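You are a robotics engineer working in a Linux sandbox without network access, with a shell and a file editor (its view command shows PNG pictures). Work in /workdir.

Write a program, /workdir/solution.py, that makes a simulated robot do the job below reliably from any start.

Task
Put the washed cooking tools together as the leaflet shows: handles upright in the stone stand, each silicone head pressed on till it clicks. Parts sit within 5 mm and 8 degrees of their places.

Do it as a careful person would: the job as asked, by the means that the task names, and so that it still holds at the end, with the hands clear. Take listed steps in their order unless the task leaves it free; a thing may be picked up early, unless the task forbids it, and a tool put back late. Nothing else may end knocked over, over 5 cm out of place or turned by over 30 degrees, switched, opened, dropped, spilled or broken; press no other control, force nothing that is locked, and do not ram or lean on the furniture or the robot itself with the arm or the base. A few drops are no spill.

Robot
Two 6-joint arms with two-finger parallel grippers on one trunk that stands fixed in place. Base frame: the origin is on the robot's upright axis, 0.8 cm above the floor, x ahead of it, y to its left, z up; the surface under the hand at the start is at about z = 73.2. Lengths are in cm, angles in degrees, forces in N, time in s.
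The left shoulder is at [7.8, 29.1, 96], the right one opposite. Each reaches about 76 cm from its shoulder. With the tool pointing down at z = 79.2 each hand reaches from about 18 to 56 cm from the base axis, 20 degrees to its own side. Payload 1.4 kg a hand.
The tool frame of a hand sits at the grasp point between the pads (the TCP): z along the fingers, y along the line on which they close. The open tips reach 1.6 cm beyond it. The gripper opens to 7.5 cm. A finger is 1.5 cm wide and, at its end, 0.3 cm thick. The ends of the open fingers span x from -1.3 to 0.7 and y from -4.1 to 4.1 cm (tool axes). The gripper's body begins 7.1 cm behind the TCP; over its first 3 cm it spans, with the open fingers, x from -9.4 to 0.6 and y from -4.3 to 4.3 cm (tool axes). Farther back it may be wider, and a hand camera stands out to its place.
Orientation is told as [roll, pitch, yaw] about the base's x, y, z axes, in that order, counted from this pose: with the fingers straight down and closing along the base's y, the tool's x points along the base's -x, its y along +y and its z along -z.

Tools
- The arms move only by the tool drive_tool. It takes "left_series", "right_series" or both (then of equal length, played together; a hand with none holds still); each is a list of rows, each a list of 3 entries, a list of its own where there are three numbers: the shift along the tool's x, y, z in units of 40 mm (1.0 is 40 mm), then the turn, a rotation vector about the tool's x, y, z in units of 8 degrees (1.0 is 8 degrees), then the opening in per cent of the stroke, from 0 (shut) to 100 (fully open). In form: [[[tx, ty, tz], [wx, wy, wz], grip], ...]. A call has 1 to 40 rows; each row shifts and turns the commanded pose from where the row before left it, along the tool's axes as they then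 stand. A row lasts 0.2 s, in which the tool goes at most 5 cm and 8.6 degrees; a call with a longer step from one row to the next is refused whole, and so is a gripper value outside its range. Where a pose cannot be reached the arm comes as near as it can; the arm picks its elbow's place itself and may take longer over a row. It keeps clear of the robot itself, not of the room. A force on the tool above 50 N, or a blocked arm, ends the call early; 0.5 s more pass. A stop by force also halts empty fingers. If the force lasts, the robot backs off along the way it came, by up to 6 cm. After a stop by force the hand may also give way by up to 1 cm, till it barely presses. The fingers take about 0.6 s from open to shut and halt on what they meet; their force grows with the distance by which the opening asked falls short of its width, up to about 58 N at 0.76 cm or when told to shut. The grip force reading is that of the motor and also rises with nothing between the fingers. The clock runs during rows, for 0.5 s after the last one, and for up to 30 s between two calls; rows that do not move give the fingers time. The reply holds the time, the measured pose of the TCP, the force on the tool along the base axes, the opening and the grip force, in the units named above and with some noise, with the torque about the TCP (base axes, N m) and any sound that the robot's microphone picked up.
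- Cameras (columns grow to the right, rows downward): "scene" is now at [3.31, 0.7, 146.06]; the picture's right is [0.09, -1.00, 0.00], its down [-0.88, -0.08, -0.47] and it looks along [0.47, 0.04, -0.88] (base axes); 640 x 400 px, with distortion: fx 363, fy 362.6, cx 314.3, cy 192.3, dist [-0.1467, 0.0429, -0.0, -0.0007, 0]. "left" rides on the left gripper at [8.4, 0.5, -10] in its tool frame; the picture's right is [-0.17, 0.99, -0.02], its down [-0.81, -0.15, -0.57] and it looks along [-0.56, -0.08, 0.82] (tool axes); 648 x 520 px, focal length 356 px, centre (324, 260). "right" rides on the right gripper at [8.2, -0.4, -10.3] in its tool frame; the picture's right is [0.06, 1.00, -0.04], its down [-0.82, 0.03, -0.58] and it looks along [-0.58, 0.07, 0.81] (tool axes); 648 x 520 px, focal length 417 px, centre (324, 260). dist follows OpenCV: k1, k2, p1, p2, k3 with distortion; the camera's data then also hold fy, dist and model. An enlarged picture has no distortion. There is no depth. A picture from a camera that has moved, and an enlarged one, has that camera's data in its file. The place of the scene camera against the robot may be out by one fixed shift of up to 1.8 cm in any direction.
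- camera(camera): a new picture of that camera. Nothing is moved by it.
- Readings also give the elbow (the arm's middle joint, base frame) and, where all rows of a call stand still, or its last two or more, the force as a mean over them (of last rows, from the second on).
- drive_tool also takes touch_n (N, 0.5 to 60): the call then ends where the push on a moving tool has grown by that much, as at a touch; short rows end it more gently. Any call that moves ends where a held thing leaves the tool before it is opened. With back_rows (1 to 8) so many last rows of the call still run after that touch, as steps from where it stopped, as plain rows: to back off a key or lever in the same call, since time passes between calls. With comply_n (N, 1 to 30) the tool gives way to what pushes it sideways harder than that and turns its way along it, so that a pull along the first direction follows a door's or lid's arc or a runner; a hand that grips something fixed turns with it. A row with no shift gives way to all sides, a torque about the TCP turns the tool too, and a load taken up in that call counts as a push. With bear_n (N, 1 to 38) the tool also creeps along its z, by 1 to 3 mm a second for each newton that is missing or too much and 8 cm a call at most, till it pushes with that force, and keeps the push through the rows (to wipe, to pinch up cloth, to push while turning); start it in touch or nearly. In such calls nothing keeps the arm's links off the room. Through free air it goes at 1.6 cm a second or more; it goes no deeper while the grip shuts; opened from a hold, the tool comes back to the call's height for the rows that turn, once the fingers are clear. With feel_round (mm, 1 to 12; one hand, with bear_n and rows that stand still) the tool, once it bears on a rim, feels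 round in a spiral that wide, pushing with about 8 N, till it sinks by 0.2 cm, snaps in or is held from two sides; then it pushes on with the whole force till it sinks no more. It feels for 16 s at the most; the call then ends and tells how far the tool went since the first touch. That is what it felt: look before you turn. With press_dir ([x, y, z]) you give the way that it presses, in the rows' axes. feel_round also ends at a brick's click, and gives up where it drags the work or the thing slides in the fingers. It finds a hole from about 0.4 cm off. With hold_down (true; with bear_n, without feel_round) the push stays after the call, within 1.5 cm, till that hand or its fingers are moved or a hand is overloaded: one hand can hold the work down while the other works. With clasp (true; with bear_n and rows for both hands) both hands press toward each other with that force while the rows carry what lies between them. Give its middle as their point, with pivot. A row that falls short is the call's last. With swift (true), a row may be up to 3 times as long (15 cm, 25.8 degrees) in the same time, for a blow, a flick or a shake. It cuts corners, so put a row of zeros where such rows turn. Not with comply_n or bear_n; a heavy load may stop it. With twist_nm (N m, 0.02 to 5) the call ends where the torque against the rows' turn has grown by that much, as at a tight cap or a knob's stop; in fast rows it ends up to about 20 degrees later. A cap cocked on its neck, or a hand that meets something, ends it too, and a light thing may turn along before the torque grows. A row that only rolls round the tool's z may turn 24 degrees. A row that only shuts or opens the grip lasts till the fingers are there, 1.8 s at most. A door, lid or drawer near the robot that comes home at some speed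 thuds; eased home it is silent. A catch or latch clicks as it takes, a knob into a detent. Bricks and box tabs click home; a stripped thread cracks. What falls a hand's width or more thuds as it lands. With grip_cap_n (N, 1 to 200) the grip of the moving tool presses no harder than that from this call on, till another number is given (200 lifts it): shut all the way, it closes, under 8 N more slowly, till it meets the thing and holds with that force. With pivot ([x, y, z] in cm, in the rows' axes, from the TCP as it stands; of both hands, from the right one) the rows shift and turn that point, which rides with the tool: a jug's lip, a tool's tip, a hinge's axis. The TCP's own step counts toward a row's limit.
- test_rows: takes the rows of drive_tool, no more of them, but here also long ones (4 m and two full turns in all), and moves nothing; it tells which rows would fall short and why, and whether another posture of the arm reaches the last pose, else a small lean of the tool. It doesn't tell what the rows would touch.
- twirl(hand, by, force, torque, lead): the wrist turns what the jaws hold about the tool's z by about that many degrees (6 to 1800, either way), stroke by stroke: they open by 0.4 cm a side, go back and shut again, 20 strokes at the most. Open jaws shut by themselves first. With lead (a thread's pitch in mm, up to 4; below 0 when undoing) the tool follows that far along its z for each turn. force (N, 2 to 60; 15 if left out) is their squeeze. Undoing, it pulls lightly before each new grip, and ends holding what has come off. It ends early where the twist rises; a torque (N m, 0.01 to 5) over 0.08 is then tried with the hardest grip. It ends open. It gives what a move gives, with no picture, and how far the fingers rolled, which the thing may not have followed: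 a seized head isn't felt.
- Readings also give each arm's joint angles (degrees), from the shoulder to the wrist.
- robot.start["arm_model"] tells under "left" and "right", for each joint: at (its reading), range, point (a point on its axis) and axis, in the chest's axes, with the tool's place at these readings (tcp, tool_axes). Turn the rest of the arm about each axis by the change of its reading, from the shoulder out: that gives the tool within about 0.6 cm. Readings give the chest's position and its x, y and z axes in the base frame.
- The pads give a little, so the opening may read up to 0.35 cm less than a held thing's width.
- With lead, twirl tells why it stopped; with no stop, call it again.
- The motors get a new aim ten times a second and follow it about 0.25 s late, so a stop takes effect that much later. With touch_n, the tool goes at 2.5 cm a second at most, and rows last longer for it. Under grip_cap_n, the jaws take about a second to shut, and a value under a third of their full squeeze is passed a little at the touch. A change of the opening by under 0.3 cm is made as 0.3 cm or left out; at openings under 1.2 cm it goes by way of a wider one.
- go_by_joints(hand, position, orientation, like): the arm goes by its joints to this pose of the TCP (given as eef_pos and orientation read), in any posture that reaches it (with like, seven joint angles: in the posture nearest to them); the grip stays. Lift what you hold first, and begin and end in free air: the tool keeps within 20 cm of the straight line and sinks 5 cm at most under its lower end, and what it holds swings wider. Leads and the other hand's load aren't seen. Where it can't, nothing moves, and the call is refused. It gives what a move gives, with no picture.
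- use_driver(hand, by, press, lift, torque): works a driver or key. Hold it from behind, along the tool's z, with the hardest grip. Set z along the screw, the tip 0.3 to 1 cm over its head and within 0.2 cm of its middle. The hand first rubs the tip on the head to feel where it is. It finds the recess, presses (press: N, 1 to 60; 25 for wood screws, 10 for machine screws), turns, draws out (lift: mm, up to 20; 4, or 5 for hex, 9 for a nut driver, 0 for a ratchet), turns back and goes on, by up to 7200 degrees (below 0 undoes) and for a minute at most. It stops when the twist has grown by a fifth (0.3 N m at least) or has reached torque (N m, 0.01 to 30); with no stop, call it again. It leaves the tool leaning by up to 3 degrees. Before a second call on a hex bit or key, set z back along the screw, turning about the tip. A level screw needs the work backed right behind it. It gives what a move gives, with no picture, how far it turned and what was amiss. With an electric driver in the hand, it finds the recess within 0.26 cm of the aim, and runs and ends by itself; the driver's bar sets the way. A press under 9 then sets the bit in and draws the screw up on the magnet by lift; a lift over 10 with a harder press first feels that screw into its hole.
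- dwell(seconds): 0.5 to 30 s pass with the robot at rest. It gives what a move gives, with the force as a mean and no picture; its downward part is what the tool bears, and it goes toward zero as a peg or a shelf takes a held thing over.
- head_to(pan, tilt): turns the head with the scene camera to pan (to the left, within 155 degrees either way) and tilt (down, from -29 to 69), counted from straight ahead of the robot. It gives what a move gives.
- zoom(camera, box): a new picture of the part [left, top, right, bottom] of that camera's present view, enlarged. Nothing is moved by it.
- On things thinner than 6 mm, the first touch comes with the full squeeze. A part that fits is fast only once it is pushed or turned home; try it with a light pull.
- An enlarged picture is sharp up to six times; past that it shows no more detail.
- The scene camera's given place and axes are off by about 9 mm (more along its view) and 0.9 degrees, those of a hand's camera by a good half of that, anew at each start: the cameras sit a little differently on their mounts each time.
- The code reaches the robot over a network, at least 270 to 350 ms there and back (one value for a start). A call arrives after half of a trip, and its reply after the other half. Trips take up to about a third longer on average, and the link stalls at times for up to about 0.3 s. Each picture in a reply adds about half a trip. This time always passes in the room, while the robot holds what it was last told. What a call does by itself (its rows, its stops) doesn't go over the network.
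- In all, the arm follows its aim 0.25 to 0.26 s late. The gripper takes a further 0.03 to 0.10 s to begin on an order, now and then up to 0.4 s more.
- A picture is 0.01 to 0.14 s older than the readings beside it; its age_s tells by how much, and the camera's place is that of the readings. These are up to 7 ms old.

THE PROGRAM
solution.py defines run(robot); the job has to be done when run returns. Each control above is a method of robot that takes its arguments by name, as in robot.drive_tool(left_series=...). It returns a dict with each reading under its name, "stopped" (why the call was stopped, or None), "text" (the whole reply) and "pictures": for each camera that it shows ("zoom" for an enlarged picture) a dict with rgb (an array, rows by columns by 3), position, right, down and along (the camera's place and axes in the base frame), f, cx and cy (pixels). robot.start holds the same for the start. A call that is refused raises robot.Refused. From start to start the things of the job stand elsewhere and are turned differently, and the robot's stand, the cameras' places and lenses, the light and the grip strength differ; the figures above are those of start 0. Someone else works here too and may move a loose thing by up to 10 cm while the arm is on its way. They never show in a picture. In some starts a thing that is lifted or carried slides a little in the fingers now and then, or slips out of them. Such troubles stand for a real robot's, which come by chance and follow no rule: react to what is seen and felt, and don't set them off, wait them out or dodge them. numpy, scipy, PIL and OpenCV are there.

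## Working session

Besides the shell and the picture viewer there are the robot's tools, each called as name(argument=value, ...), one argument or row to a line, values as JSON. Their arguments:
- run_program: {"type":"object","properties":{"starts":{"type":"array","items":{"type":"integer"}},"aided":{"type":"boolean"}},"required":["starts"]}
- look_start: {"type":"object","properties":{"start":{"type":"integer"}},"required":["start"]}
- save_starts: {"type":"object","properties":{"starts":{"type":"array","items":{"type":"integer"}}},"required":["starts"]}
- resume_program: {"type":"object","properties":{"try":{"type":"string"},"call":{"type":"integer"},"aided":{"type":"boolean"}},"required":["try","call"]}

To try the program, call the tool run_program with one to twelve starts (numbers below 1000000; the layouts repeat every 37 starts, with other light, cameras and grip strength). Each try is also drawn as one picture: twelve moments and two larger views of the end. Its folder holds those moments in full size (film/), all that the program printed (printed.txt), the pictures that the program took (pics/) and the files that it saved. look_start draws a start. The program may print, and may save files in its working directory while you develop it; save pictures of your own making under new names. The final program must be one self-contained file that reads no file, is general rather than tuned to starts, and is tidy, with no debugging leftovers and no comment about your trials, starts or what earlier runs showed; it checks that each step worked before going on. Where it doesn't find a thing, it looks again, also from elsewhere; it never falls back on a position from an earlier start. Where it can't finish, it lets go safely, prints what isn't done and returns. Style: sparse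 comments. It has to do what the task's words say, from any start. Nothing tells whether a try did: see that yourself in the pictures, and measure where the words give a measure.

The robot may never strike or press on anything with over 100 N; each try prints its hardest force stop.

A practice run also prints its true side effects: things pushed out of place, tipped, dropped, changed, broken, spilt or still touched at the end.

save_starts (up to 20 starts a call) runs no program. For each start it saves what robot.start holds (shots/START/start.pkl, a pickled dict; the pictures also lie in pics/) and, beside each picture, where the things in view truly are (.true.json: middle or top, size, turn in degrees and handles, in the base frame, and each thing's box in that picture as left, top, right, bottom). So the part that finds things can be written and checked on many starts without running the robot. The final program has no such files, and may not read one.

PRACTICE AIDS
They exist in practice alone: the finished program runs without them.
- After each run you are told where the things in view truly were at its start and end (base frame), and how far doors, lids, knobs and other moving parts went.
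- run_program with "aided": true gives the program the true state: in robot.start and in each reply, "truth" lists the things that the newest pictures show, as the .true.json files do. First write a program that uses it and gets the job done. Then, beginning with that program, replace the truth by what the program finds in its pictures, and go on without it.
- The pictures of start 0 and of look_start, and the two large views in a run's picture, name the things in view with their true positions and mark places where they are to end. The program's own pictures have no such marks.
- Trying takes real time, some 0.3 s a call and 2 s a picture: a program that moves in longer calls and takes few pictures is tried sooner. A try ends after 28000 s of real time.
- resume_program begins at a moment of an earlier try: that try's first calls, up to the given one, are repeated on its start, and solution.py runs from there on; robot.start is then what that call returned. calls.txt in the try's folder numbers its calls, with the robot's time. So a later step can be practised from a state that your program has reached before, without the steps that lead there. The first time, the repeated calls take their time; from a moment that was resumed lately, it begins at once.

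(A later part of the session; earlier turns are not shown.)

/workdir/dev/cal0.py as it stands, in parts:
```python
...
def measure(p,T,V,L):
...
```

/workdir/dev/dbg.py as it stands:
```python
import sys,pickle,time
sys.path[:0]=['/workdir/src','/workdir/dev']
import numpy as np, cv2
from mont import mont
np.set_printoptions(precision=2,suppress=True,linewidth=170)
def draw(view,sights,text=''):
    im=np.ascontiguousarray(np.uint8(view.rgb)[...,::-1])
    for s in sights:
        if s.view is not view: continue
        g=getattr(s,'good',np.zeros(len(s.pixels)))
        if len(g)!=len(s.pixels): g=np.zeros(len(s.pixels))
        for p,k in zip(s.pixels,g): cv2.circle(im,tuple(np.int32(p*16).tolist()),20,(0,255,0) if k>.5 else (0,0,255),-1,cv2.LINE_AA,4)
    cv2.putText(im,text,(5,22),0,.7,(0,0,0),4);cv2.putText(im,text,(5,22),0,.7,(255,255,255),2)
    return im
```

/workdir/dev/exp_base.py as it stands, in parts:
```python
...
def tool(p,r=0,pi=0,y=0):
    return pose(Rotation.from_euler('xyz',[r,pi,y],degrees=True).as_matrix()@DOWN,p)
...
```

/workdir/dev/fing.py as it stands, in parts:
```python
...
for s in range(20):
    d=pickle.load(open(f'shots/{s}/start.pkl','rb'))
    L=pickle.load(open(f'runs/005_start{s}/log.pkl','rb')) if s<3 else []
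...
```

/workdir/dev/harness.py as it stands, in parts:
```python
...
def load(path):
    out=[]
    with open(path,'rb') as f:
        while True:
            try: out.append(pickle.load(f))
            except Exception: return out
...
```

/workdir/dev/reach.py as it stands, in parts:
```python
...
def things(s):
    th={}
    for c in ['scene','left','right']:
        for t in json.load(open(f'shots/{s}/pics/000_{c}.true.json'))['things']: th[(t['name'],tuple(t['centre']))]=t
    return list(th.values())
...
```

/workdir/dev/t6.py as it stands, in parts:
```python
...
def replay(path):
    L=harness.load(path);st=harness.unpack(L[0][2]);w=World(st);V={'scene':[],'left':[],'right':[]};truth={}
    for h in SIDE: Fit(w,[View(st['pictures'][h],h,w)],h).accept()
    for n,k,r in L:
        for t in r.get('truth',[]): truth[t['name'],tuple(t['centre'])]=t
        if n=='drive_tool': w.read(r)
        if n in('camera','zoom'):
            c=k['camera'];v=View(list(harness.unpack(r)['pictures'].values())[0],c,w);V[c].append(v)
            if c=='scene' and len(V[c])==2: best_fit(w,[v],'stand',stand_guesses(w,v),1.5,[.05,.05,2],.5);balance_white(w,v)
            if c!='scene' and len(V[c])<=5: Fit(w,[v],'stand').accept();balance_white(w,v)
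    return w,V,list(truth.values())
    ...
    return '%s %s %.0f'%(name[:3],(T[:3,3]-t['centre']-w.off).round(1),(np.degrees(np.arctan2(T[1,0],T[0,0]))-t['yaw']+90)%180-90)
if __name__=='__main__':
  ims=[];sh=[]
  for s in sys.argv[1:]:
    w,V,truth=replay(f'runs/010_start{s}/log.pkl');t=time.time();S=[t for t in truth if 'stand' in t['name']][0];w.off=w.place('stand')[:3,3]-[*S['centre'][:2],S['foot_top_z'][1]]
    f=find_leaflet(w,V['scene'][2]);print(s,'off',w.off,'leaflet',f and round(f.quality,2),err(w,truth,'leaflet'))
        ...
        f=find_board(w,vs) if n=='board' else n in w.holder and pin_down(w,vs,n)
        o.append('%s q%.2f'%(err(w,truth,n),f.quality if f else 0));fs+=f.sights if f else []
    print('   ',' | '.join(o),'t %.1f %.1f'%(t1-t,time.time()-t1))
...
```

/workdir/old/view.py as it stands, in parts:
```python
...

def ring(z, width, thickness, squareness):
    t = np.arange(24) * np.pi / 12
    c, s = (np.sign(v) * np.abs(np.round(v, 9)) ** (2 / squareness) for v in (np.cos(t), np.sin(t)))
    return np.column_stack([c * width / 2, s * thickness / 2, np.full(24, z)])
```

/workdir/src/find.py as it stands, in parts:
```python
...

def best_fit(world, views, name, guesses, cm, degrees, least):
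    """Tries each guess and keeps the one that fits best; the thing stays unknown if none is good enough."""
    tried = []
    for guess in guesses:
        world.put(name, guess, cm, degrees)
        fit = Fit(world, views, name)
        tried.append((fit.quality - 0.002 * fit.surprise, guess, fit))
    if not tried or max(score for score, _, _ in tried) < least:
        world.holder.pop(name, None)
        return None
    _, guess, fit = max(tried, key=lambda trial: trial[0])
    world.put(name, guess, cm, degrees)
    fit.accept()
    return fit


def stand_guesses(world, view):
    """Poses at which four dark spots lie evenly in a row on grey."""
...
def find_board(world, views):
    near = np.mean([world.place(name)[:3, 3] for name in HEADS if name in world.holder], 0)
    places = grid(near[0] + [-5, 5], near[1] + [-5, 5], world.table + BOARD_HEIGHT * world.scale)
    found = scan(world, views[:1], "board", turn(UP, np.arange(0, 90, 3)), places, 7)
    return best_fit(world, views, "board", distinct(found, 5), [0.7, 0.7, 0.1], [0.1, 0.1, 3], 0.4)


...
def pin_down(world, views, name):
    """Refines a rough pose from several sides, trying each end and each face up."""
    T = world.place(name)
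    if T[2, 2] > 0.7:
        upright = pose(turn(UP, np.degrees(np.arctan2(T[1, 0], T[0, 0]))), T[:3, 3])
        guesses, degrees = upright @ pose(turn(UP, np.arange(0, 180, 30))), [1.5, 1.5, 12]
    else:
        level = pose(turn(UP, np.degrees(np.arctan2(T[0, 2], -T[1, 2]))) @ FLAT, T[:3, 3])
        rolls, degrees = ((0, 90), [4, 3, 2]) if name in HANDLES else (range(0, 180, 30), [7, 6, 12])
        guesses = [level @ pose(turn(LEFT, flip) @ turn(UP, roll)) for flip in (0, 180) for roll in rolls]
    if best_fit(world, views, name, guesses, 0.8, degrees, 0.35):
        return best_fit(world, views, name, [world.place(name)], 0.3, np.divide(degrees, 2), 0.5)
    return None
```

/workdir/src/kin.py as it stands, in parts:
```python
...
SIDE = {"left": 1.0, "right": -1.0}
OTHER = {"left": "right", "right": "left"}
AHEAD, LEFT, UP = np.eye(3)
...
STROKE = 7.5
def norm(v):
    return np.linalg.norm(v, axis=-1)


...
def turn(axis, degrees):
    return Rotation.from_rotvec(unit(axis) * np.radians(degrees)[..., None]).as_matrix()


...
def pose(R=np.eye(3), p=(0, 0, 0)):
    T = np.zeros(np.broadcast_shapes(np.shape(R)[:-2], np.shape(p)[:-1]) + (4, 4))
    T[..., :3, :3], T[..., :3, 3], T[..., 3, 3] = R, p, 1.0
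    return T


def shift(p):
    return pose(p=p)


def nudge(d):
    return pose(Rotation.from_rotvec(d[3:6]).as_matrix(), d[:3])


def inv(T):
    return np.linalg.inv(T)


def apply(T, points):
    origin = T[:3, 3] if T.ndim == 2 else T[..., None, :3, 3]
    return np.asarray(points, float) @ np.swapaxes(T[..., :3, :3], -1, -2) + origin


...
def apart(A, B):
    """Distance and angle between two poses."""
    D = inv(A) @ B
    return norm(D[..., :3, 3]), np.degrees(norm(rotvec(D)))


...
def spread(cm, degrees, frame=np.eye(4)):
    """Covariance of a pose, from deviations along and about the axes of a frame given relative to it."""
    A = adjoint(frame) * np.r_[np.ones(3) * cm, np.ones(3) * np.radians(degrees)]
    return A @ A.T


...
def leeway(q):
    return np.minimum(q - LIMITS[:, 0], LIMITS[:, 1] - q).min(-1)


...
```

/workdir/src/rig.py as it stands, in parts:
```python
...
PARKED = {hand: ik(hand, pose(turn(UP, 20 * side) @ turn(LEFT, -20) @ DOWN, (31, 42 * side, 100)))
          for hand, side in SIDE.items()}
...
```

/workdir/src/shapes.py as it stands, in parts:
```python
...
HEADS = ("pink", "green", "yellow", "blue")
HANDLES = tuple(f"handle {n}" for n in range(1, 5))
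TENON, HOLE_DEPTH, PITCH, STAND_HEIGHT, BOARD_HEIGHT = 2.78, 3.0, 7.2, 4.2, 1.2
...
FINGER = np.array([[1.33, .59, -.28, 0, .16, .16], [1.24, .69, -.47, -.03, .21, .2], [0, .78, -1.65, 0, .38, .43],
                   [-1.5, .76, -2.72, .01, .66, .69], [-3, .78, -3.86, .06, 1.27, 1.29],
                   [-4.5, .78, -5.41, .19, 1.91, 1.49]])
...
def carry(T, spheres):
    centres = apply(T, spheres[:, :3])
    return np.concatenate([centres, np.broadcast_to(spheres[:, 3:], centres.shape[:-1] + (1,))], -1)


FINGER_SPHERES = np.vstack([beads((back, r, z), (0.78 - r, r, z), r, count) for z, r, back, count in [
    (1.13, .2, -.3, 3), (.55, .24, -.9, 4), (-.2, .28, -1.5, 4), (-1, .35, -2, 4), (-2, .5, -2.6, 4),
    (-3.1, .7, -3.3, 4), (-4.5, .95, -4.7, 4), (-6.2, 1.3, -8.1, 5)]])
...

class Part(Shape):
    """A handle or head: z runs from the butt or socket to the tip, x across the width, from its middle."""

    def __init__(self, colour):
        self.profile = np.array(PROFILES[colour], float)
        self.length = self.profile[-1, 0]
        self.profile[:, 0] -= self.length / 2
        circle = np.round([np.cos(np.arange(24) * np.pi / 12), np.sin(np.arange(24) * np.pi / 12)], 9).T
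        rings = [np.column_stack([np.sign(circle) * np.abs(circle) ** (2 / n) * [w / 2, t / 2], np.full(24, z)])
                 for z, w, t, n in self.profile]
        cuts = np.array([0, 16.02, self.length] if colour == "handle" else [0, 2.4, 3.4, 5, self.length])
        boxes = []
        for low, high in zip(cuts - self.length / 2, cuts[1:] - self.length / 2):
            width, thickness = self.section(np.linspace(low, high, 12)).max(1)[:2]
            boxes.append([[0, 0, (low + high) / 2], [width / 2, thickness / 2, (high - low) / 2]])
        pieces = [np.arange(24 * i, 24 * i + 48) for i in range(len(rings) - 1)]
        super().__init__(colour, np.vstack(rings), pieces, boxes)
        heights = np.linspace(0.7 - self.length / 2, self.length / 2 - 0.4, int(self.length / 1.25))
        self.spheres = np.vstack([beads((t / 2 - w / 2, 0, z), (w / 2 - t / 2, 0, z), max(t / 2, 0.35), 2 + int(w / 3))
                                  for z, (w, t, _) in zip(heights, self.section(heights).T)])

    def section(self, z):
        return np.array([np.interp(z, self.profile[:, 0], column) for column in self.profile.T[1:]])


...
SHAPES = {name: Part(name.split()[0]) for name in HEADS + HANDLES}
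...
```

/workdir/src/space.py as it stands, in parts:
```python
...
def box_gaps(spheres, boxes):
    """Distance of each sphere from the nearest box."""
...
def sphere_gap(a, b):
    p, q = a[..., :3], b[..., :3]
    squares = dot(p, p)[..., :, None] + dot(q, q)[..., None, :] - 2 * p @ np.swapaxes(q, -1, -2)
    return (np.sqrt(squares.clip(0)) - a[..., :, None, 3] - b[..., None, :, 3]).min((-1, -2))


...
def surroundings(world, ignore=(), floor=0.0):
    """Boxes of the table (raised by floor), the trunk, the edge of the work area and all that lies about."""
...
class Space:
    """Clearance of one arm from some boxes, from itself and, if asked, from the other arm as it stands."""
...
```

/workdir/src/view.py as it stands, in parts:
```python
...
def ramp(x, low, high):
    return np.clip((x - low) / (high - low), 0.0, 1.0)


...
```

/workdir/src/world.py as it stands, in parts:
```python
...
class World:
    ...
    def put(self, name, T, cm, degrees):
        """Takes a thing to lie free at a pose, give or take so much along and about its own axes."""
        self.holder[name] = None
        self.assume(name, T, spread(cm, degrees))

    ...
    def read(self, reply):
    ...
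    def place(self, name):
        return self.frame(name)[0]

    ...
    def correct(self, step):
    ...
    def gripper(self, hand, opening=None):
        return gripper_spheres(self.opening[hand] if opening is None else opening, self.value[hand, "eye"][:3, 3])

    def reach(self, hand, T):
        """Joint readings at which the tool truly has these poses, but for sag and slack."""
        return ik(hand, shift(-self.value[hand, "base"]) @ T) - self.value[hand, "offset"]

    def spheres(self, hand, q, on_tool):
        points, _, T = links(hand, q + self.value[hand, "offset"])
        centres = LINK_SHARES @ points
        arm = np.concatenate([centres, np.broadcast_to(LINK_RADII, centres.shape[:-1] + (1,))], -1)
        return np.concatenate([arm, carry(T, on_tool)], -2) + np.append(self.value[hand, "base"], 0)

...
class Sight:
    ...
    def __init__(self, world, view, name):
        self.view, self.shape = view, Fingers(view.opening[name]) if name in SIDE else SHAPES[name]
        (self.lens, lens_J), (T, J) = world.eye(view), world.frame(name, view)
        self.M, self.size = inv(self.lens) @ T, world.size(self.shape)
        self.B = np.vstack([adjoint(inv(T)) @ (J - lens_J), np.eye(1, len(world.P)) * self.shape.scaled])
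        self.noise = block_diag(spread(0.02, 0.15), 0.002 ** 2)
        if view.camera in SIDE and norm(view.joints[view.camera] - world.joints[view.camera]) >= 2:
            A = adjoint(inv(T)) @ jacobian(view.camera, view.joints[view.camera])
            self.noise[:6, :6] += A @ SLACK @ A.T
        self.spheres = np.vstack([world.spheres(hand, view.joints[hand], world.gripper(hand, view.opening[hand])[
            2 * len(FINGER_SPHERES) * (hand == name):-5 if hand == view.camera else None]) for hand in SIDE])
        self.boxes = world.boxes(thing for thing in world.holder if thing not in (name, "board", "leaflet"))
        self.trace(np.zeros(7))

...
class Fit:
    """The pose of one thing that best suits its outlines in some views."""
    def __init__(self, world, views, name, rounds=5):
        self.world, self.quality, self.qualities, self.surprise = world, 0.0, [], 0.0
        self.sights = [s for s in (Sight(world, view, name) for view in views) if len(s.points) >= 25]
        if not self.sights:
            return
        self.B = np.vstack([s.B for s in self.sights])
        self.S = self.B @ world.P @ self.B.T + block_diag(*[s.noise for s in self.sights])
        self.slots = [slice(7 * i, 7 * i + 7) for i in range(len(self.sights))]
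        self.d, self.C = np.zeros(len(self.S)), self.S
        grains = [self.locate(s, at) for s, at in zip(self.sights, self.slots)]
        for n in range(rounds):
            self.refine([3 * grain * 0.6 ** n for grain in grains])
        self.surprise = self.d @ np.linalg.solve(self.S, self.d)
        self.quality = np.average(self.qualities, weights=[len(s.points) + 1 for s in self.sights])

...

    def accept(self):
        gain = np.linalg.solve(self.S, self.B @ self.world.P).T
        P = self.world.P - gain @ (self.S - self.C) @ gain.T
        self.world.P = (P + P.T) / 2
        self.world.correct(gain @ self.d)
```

```bash
cd /workdir && python - <<'E'
p='src/world.py';s=open(p).read()
s=s.replace("self.noise = block_diag(spread(0.02, 0.15), 0.002 ** 2)","self.noise = block_diag(spread(0.02, 0.15), (0.01 if isinstance(self.shape, Part) else 0.003) ** 2)")
s=s.replace("""        self.surprise = self.d @ np.linalg.solve(self.S, self.d)
""","""        self.surprise, self.gain = self.d @ inv(self.S) @ self.d, world.P @ self.B.T @ inv(self.S)
""")
s=s[:s.index("    def accept(self):")]+"""    def accept(self):
        P = self.world.P - self.gain @ (self.S - self.C) @ self.gain.T
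        self.world.P = (P + P.T) / 2
        self.world.correct(self.gain @ self.d)
"""
open(p,'w').write(s)
p='src/find.py';s=open(p).read()
s=s.replace("""    world.put(name, guess, cm, degrees)
    fit.accept()
    return fit""","""    world.put(name, guess @ nudge(fit.gain[world.index[name]] @ fit.d), cm, degrees)
    return fit""")
s=s.replace("""    if best_fit(world, views, name, guesses, 0.8, degrees, 0.35):
        return best_fit(world, views, name, [world.place(name)], 0.3, np.divide(degrees, 2), 0.5)
    return None
""","""    if best_fit(world, views, name, guesses, 0.8, degrees, 0.4) and measure(world, views, name, 0.65):
        return True
    world.holder.pop(name, None)
    return False
""")
s=s.replace("def best_fit(","""def measure(world, views, name, least=0.65):
    fit = Fit(world, views, name)
    if fit.quality >= least:
        fit.accept()
    return fit.quality >= least


def best_fit(""")
s=s.replace("[0.7, 0.7, 0.1], [0.1, 0.1, 3], 0.4)","[0.7, 0.7, 0.25], [0.1, 0.1, 3], 0.5)")
open(p,'w').write(s)
p='dev/t6.py';s=open(p).read()
s=s.replace("best_fit(w,[v],'stand',stand_guesses(w,v),1.5,[.05,.05,2],.5);","best_fit(w,[v],'stand',stand_guesses(w,v),1.5,[.05,.05,2],.5);measure(w,[v],'stand');")
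s=s.replace("        o.append('%s q","        f=f and Fit(w,vs,n)\n        o.append('%s q")
open(p,'w').write(s)
E
python dev/t6.py 1 3 4 7 8 9 | cut -c1-400
cat > src/route.py <<'E'
from find import *
import functools

# ---- Choosing grasps and hand-overs ----

BACK_OFF = 6.5
SWAP_COST = 2.0
# Where a part may be held: closing axis, height from its lower end, cost.
HOLDS = {"handle": [(axis, height, 0.0) for axis in (AHEAD, LEFT) for height in (3, 6, 9, 12, 14.6)],
         "head": [(AHEAD, 1.1, 0.0), (LEFT, 1.3, 0.1), (LEFT, 3, 0.4), (LEFT, 5.2, 0.9), (LEFT, 6.5, 1.1),
                  (LEFT, 7.7, 1.4), (AHEAD, 5.5, 1.6), (AHEAD, 7.2, 1.9)]}


def padded(spheres):
    """The gripper with room to spare, more of it away from the fingertips."""
    return spheres + np.outer(np.clip(0.17 - 0.08 * spheres[:, 2], 0, 1), [0, 0, 0, 1])


class Grasp:
    """A tool pose in a part's frame, with the width that it grips and the opening that it needs."""

    def __init__(self, world, name, T, cost=0.0):
        x, y, z = apply(inv(T), SHAPES[name].skin * world.scale).T
        back = np.interp(-z, -FINGER[:, 0], FINGER[:, 2], right=-9.4)
        self.pose, self.cost = T, cost
        self.width, passing, at_pads = (2 * abs(y[where]).max(initial=0) for where in (
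            (z < 1.3) & (x < 0.7) & (x > back), (z < 1.9) & (x < 1.3) & (x > back - 0.6), np.hypot(x, z - 0.6) < 1.1))
        self.opening = min(STROKE, passing + 1.5)
        self.sound = self.width < at_pads + 0.15 and not ((z < -5.5) & (x < 2)).any()
        self.open, self.shut = world.gripper("left", self.opening), world.gripper("left", self.width)
        self.swept = carry(T @ shift(np.outer([0, 2.5, 5], -UP)), self.open).reshape(-1, 4)

    def suits(self, other):
        return all(sphere_gap(a.swept[:n], carry(b.pose, b.shut)) > 0.8
                   for n in (len(self.open), None) for a, b in ((self, other), (other, self)))


def hold_poses(world, name, shallow=0.0):
    pad = np.array([-0.3 + 0.55 * shallow, 0, 0.3 + shallow])
    for (axis, height, cost), lean, flip in itertools.product(
            HOLDS["handle" if name in HANDLES else "head"], range(-180, 180, 15), (1, -1)):
        way = turn(axis, lean) @ -UP
        R = np.column_stack([np.cross(flip * axis, way), flip * axis, way])
        yield pose(R, UP * (height - SHAPES[name].length / 2) * world.scale - R @ pad), cost


def overlap(world, name):
    return (HOLE_DEPTH if name in HANDLES else TENON) * world.scale


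class Router:
    """Finds the cheapest way for a part from where it is to its seat, with up to two hand-overs."""

    def __init__(self, world, name, seat, ease=0.0):
        self.world, self.name, self.seat, self.ease = world, name, seat, ease
        self.boxes = surroundings(world, ignore=[name])
        self.body = SHAPES[name].spheres * world.scale
        self.grasps = [g for g in (Grasp(world, name, *hold) for hold in hold_poses(world, name)) if g.sound]
        places = RANDOM.uniform((29, -16, world.table + 12), (50, 16, world.table + 38), (5000, 3))
        self.spots = pose(Rotation.random(len(places), RANDOM).as_matrix(), places)
        self.spot_costs = 0.025 * (places[:, 2] - world.table - 12) + 0.06 * (38 - places[:, 0]).clip(0)
        self.ending, self.room, self.onward = map(functools.cache, (self.ending, self.room, self.onward))

    def clearance(self, hand, legs, boxes):
        """Least leeway and least gap over legs of tool poses, each with the spheres that ride on the tool."""
        joints = [self.world.reach(hand, poses) for poses, _ in legs]
        room = min(leeway(q).min() for q in joints) + 3 * self.ease
        if room < 5:
            return room, -1.0
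        return room, min(Space(self.world, hand, boxes, on_tool, alone=True).gap(q).min()
                         for q, (_, on_tool) in zip(joints, legs))

    def ending(self, hand, grasp):
        """Cost of setting the part into its seat with this hand and grasp."""
        T = self.seat @ grasp.pose
        if leeway(self.world.reach(hand, T)) < 0:
            return np.inf
        shut, opened = (padded(self.world.gripper(hand, width)) for width in (grasp.width, grasp.opening))
        room, gap = self.clearance(hand, [
            (shift(np.outer(np.linspace(0, overlap(self.world, self.name) + 2.5, 4), UP)) @ T, shut),
            (T @ shift(np.outer(np.linspace(0, BACK_OFF, 4), -UP)), opened)], self.boxes)
        if gap < 0.15 - 0.4 * self.ease:
            return np.inf
        lever = norm((T[:3, 2] * 20 + T[:3, 0] * 4.4)[:2])
        return 1.5 * grasp.cost + lever / 20 + ramp(T[2, 0], -0.2, 0.6) + 6 / room + 0.2 / (gap + 0.5)

    def room(self, hand, grasp):
        return leeway(self.world.reach(hand, self.spots @ grasp.pose))

    def meeting(self, hand, given, taken):
        """Cost and pose of the part for passing it from this hand to the other."""
        room = np.minimum(self.room(hand, given), self.room(OTHER[hand], taken)) + 3 * self.ease
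        costs = self.spot_costs + 10 / room.clip(0.1)
        order = [i for i in np.argsort(costs)[:48] if room[i] > 9]
        for batch in (order[first:first + 8] for first in range(0, len(order), 8)):
            fine, arms = box_gaps(carry(self.spots[batch], self.body), self.boxes).min(1) > 4, []
            for side, grasp in ((hand, given), (OTHER[hand], taken)):
                q = self.world.reach(side, self.spots[batch] @ grasp.pose @ shift([[[0, 0, 0]], [-UP * BACK_OFF]]))
                arms.append(self.world.spheres(side, q, self.world.gripper(side)[2 * len(FINGER_SPHERES):]))
                fine &= (leeway(q) > 5).all(0) & (Space(self.world, side, self.boxes, self.world.gripper(side),
                                                       alone=True).gap(q) > 3 - self.ease).all(0)
            for a, b in (arms, arms[::-1]):
                fine &= (sphere_gap(a, b[0]) > 2.5).all(0)
            if fine.any():
                return costs[batch[fine.argmax()]], self.spots[batch[fine.argmax()]]
        return np.inf, None

    def onward(self, hand, grasp, swaps):
        """Cost from this grasp on, and the next hand-over (pose of the part, other grasp) if there is one."""
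        best = self.ending(hand, grasp), None
        if swaps:
            hopes = [self.ending(OTHER[hand], g) if swaps == 1 else g.cost + SWAP_COST + 3 for g in self.grasps]
            for hope, taken in sorted(zip(hopes, self.grasps), key=lambda entry: entry[0]):
                if SWAP_COST + 0.8 + hope >= best[0]:
                    break
                if grasp.suits(taken):
                    cost, spot = self.meeting(hand, grasp, taken)
                    if swaps > 1 and spot is not None:
                        hope = min(hope, taken.cost + self.onward(OTHER[hand], taken, 1)[0]) if np.isfinite(
                            self.onward(OTHER[hand], taken, 1)[0]) else np.inf
                    if SWAP_COST + cost + hope < best[0]:
                        best = SWAP_COST + cost + hope, (spot, taken)
        return best

    def picks(self):
        """Ways to take the part up: cost, hand, grasp."""
        lying, found = self.world.place(self.name), {}
        for shallow, hand in itertools.product((0, 0.2, 0.4, 0.55, 0.7, 0.85), SIDE):
            holds = list(hold_poses(self.world, self.name, shallow))
            poses = lying @ np.array([T for T, _ in holds])
            for n in np.flatnonzero((leeway(self.world.reach(hand, poses)) > 2) & (poses[:, 2, 2] < 0)):
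                if (hand, n) in found or not (grasp := Grasp(self.world, self.name, *holds[n])).sound:
                    continue
                shut, opened = (padded(self.world.gripper(hand, width)) for width in (grasp.width, grasp.opening))
                room, gap = self.clearance(hand, [(poses[n] @ shift(np.outer([0, 1, 3, BACK_OFF], -UP)), opened),
                                                  (shift(np.outer([0, 3, 6], UP)) @ poses[n], shut)], self.boxes)
                if gap > -0.25 * self.ease:
                    found[hand, n] = grasp.cost / 2 + 2.5 * shallow ** 3 + 4 / room, hand, grasp
        return sorted(found.values(), key=lambda pick: pick[0])

    def first_grasp(self, shunned=()):
        picks = [pick for pick in self.picks()
                 if all(norm(np.divide(apart(pick[2].pose, T), [1.5, 20])) > 1 for T in shunned)]
        for swaps in (1, 2):
            routes = []
            for cost, hand, grasp in picks:
                rest = self.onward(hand, grasp, swaps if len(routes) < 12 // swaps ** 2 else 0)[0]
                routes += [(cost + rest, hand, grasp)] * bool(np.isfinite(rest))
            if routes:
                return min(routes, key=lambda route: route[0])
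        return None
E
python - <<'E'
p='/workdir/src/shapes.py';s=open(p).read()
s=s.replace("""        circle = np.round([np.cos(np.arange(24) * np.pi / 12), np.sin(np.arange(24) * np.pi / 12)], 9).T
        rings = [np.column_stack([np.sign(circle) * np.abs(circle) ** (2 / n) * [w / 2, t / 2], np.full(24, z)])
                 for z, w, t, n in self.profile]
""","""        rings = [ring(*section) for section in self.profile]
        heights = np.arange(-self.length / 2, self.length / 2, 0.3)
        self.skin = np.vstack([ring(z, *section) for z, section in zip(heights, self.section(heights).T)])
""")
s=s.replace("class Part(Shape):","""def ring(z, width, thickness, squareness):
    circle = np.round([np.cos(np.arange(24) * np.pi / 12), np.sin(np.arange(24) * np.pi / 12)], 9).T
    return np.insert(np.sign(circle) * abs(circle) ** (2 / squareness) * [width / 2, thickness / 2], 2, z, axis=1)


class Part(Shape):""")
open(p,'w').write(s)
E
cat > dev/mock1.py <<'E'
from dbg import *
from route import *
import json
def mock(s):
    d=pickle.load(open(f'shots/{s}/start.pkl','rb'));w=World(d);th={}
    for c in ['scene','left','right']:
        for t in json.load(open(f'shots/{s}/pics/000_{c}.true.json'))['things']: th[(t['name'],tuple(t['centre']))]=t
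    th=list(th.values());S=[t for t in th if 'stand' in t['name']][0];k=S['size'][0]/30;w.value['scale'][0]=k
    w.put('stand',pose(turn(UP,S['yaw']%180-180),S['centre'][:2]+[S['foot_top_z'][1]]),.1,.1);hs=iter(HANDLES)
    w.put('leaflet',pose(turn(UP,-90),[max(68,S['centre'][0]+abs(np.cos(np.radians(S['yaw'])))*15+13),S['centre'][1],w.table+13.2]),.1,.1)
    for t in th:
        n=t['name'].split()[0];T=pose(turn(UP,t['yaw'])@turn(AHEAD,t['tilt']),t['centre'])
        if n=='pegged': w.put('board',pose(T[:3,:3],t['centre'][:2]+[w.table+1.2*k]),.1,.1)
        if n=='beech': w.put(next(hs),pose(turn(UP,t['yaw'])@turn(AHEAD,-90),t['centre']),.1,.1)
        if n in HEADS: w.put(n,T,.1,.1)
    w.joints=dict(PARKED);return w
def seat(w,name,i):
    k=w.scale;h=(SHAPES[HANDLES[0]].length/2-HOLE_DEPTH) if name in HANDLES else SHAPES[HANDLES[0]].length-HOLE_DEPTH-TENON+SHAPES[name].length/2
    return w.place('stand')@shift((SHAPES['stand'].holes[i]+UP*h)*k)
def desc(w,n,g):
    T=g.pose;return '%s%.1f/%.0f%s'%('wt'[int(abs(T[1,1])>.7)],apply(T,[-.3,0,.3])[2]/w.scale+SHAPES[n].length/2,np.degrees(np.arccos(np.clip(-T[2,2],-1,1))),'du'[int(T[2,0]>0)])
if __name__=='__main__':
  for s in sys.argv[1:]:
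    w=mock(s);H=apply(w.place('stand'),SHAPES['stand'].holes);order=[0,1,2,3][::1 if H[0,0]>H[3,0] else -1];o=[];t=time.time()
    for name,i in zip(HANDLES+HEADS,order*2):
        if name not in w.holder: o.append('-');continue
        for ease in (0,1):
            r=Router(w,name,seat(w,name,i),ease);f=r.first_grasp()
            if f: break
        if not f: o.append('%s FAIL(%d,%s)'%(name[:3],len(r.picks()),[sum(np.isfinite([r.ending(h,g) for g in r.grasps])) for h in SIDE]))
        else:
            c,h,g=f;txt='%s%s %.1f %s:%s'%(name[:1],'!'*ease,c,h[0].upper(),desc(w,name,g))
            while True:
                c,nx=r.onward(h,g,1)
                if not np.isfinite(c): c,nx=r.onward(h,g,2)
                if nx is None: break
                h=OTHER[h];g=nx[1];txt+='>'+desc(w,name,g)
            o.append(txt)
        w.put(name,seat(w,name,i),.1,.1)
    print(s,'%.0fs'%(time.time()-t),' | '.join(o),flush=True)
E
export OMP_NUM_THREADS=1 OPENBLAS_NUM_THREADS=1; (timeout 280 python dev/mock1.py 0 1 2 3 4 > /tmp/a.txt 2>&1 &) ; timeout 280 python dev/mock1.py 5 9 10 11 15; sleep 5; cat /tmp/a.txt
```

```text
1 off [ 0.21 -0.5  -0.39] leaflet 0.86 lea [-2.2 -0.2 -0.1] 0
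    han [ 0.2  0.4 -0.1] -0 q0.97 | han [ 0.2  0.4 -0.3] 0 q0.97 | han [ 0.2  0.5 -0.3] 0 q0.98 | han [ 0.2  0.4 -0.4] -0 q0.98 | pin [ 0.  -0.1 -0.2] 0 q0.98 | gre [-0.  -0.1 -0.1] 0 q0.97 | yel [-0.1 -0.1 -0.2] -0 q0.99 | blu [-0.5 -0.1 -0.1] -1 q0.97 | boa [-0.3 -0.1 -0.5] 90 q0.90 t 4.4 6.8
3 off [-0.09 -0.05 -0.57] leaflet 0.85 lea [-2.3 -0.3 -0.1] 1
    han [ 0.1  0.3 -0.1] -0 q0.98 | han [ 0.2  0.2 -0.2] 0 q0.98 | han [ 0.2  0.3 -0.2] 0 q0.98 | han [ 0.1  0.3 -0.2] 0 q0.98 | pin [ 0.2 -0.1 -0.3] 0 q0.99 | gre [ 0.1 -0.1 -0.2] 0 q0.98 | yel [ 0.  -0.  -0.1] 0 q0.99 | blu [ 0.2 -0.1  0. ] 0 q0.99 | boa [ 0.3 -0.  -0.6] -90 q0.79 t 4.5 6.2
4 off [-0.49  0.07 -0.45] leaflet 0.86 lea [-2.4 -0.3 -0.1] -0
    han [-0.3  0.4 -0.1] 1 q0.99 | han [-0.3  0.5 -0.1] 1 q0.98 | han [-0.2  0.4 -0.2] 1 q0.99 | han [-0.1  0.3 -0.3] 1 q0.98 | pin [ 0.5 -0.4 -0.1] 1 q0.99 | gre [ 0.4 -0.3 -0.2] 1 q0.99 | yel [ 0.5 -0.4 -0.2] 0 q0.99 | blu [ 0.3 -0.3  0. ] 0 q0.98 | boa [ 0.7 -0.4 -0.6] 0 q0.87 t 4.3 7.2
7 off [ 0.12 -0.46 -0.63] leaflet 0.86 lea [-2.2 -0.3 -0.1] -0
    han [-0.2  0.2  0.1] 0 q0.99 | han [-0.1  0.2  0.1] 1 q0.98 | han [-0.   0.2 -0.1] 0 q0.96 | han [ 0.   0.2 -0.1] 0 q0.97 | pin [ 0.1 -0.2 -0. ] 1 q0.98 | gre [ 0.1 -0.2 -0.2] 0 q0.99 | yel [ 0.1 -0.1 -0.1] 0 q0.99 | blue MISSING q0.00 | boa [ 0.1 -0.3 -0.6] 0 q0.73 t 4.5 6.0
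8 off [-0.44  0.46 -0.3 ] leaflet 0.86 lea [-2.3 -0.4 -0.1] -1
    han [-0.3  0.3  0.1] -0 q1.00 | han [-0.2  0.3 -0.1] 0 q0.99 | han [-0.2  0.3 -0.1] 1 q0.99 | han [-0.   0.4 -0.2] 1 q0.97 | pin [ 0.3 -0.2 -0.1] -1 q0.99 | gre [ 0.1 -0.1 -0.1] -1 q0.99 | yel [ 0.1 -0.  -0.1] 0 q0.99 | blu [-0.1  0.   0.1] 0 q0.99 | boa [ 0.4 -0.1 -0.5] 90 q0.77 t 4.4 7.7
9 off [ 0.32 -0.4  -0.57] leaflet 0.86 lea [-2.5 -0.2  0. ] 0
    han [-0.   0.3 -0.1] 0 q0.98 | han [-0.1  0.4 -0.1] 0 q0.98 | han [ 0.1  0.4 -0.4] 0 q0.89 | han [-0.1  0.2 -0.1] -0 q0.93 | pin [-0.1 -0.2  0.1] -0 q0.96 | gre [-0.  -0.1 -0.1] 1 q0.99 | yel [ 0.  -0.2 -0.2] 0 q0.98 | blu [-0.1 -0.1  0.1] -0 q0.98 | boa [ 0.1 -0.2 -0.4] 0 q0.98 t 4.5 6.8
5 5s h 5.0 L:w3.0/120d>w14.6/60d | h 4.7 L:w3.2/105d>w14.6/45d | h 4.0 L:w3.3/90d>w12.0/30d | h 3.6 L:w3.3/90d>w14.6/30d | p 8.1 R:t3.0/45d>w1.1/150d>w5.5/75d | g 2.5 L:t5.2/30d | y 5.2 R:w0.9/75u>t5.2/30d | b 5.6 R:w1.4/90d>t5.2/30d
9 4s h 2.4 L:w14.9/90d | h 3.8 L:w3.3/90d>t12.0/60d | h 3.7 L:w3.3/90d>t12.0/45d | h 3.5 L:w3.3/90d>w12.0/30d | p 8.5 R:w5.5/30d>w1.1/150d>w5.5/90d | g 4.4 R:t5.2/30d>w1.1/90d | y! 5.7 R:w7.4/45u>w1.1/75d | b 6.6 R:w1.3/90d>w5.5/75d
10 12s h 3.2 L:w3.3/90d>w14.6/15d | h 3.2 L:w3.3/90d>w14.6/15d | h 3.4 L:w6.3/90d>w14.6/15d | h 3.3 L:w9.3/90d>w14.6/15d | p 8.0 R:t5.2/15d>w1.1/105u>w5.5/15d | g! 8.1 R:t5.2/15d>w1.1/135d>w7.2/75d | y 5.8 R:w1.0/135d>t6.5/45d | b 4.8 R:w1.1/120u>t3.0/60d
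11 4s h 4.8 L:w3.0/60u>t12.0/45d | h 3.5 L:w3.3/90d>t14.6/30d | h 3.8 L:w8.8/75u>t14.6/15d | h 4.3 L:w11.8/75u>w14.6/30d | p 2.8 R:t5.2/45d | g 2.9 R:t5.2/30d | y 6.5 R:w5.9/90d>w1.1/75d | b 8.3 R:w5.4/135d>w1.1/105d>t5.2/15d
15 4s h 3.5 L:w6.3/90d>t12.0/45d | h 2.6 L:w9.5/75d | h 2.4 L:w9.5/75d | h 2.6 L:w9.5/75d | p 6.8 R:t5.2/30u>t1.3/60u | g 2.8 R:t5.2/45d | y 6.5 R:w1.0/75u>w7.2/30d | b 7.1 R:w1.5/90d>w5.5/45d
0 4s h 2.6 L:w9.5/75d | h 3.6 L:w9.3/90d>t14.6/45d | h 2.5 L:w14.9/90d | h 2.1 L:w14.9/90d | p 7.1 R:t7.7/15u>w5.5/90d | g 2.9 R:t5.2/45d | y 6.5 R:w1.2/90d>w5.5/60d | b 8.6 R:w0.4/105u>w5.5/60d
1 4s h 5.4 L:w2.8/75u>t6.0/30u | h 4.8 L:w2.6/90u>w14.6/30d | h 4.1 L:w6.0/60u | h 3.9 L:w6.2/105d>w14.6/30d | p 8.2 R:t3.5/30d>w1.1/135d>w5.5/30d | g 2.8 L:t5.2/45d | y 5.9 R:w1.1/60u>t5.2/75d | b 5.0 R:w1.1/120u>t3.0/45d
2 6s h 4.2 L:w3.2/105d>w12.0/45d | h 3.7 L:w3.3/90d>w14.6/30d | h 3.4 L:w3.3/90d>w14.6/30d | h 3.3 L:w3.3/90d>w14.6/15d | p 8.3 R:t3.4/45d>w1.1/150d>w5.5/60d | g 2.7 L:t5.2/45d | y 5.1 L:w0.9/135d>t3.0/45d | b 5.7 R:w1.0/75u>t5.2/30d
3 4s h 2.7 L:w14.9/90d | h 3.5 L:w3.3/90d>t12.0/45d | h 3.4 L:w6.3/90d>t14.6/30d | h 3.5 L:w6.3/90d>t14.6/15d | p 7.1 R:t6.5/15d>w5.5/90d | g 5.1 R:t5.2/15u>w1.1/90d | y 7.5 R:w5.0/90u>w1.1/75d | b 2.6 R:w1.1/60u
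4 8s h 4.1 L:w3.2/105d>w12.0/45d | h 4.1 L:w3.2/105d>w14.6/45d | h 4.2 L:w3.2/105d>w14.6/45d | h 4.1 L:w3.2/105d>w14.6/45d | p 8.1 R:t3.4/45d>w1.1/180d>w5.5/60d | g 10.3 R:t5.2/0d>w5.5/135d>w1.1/90d | y 4.4 R:w1.0/90u>t3.0/45d | b 4.7 R:w1.0/75u>t5.2/30d
```

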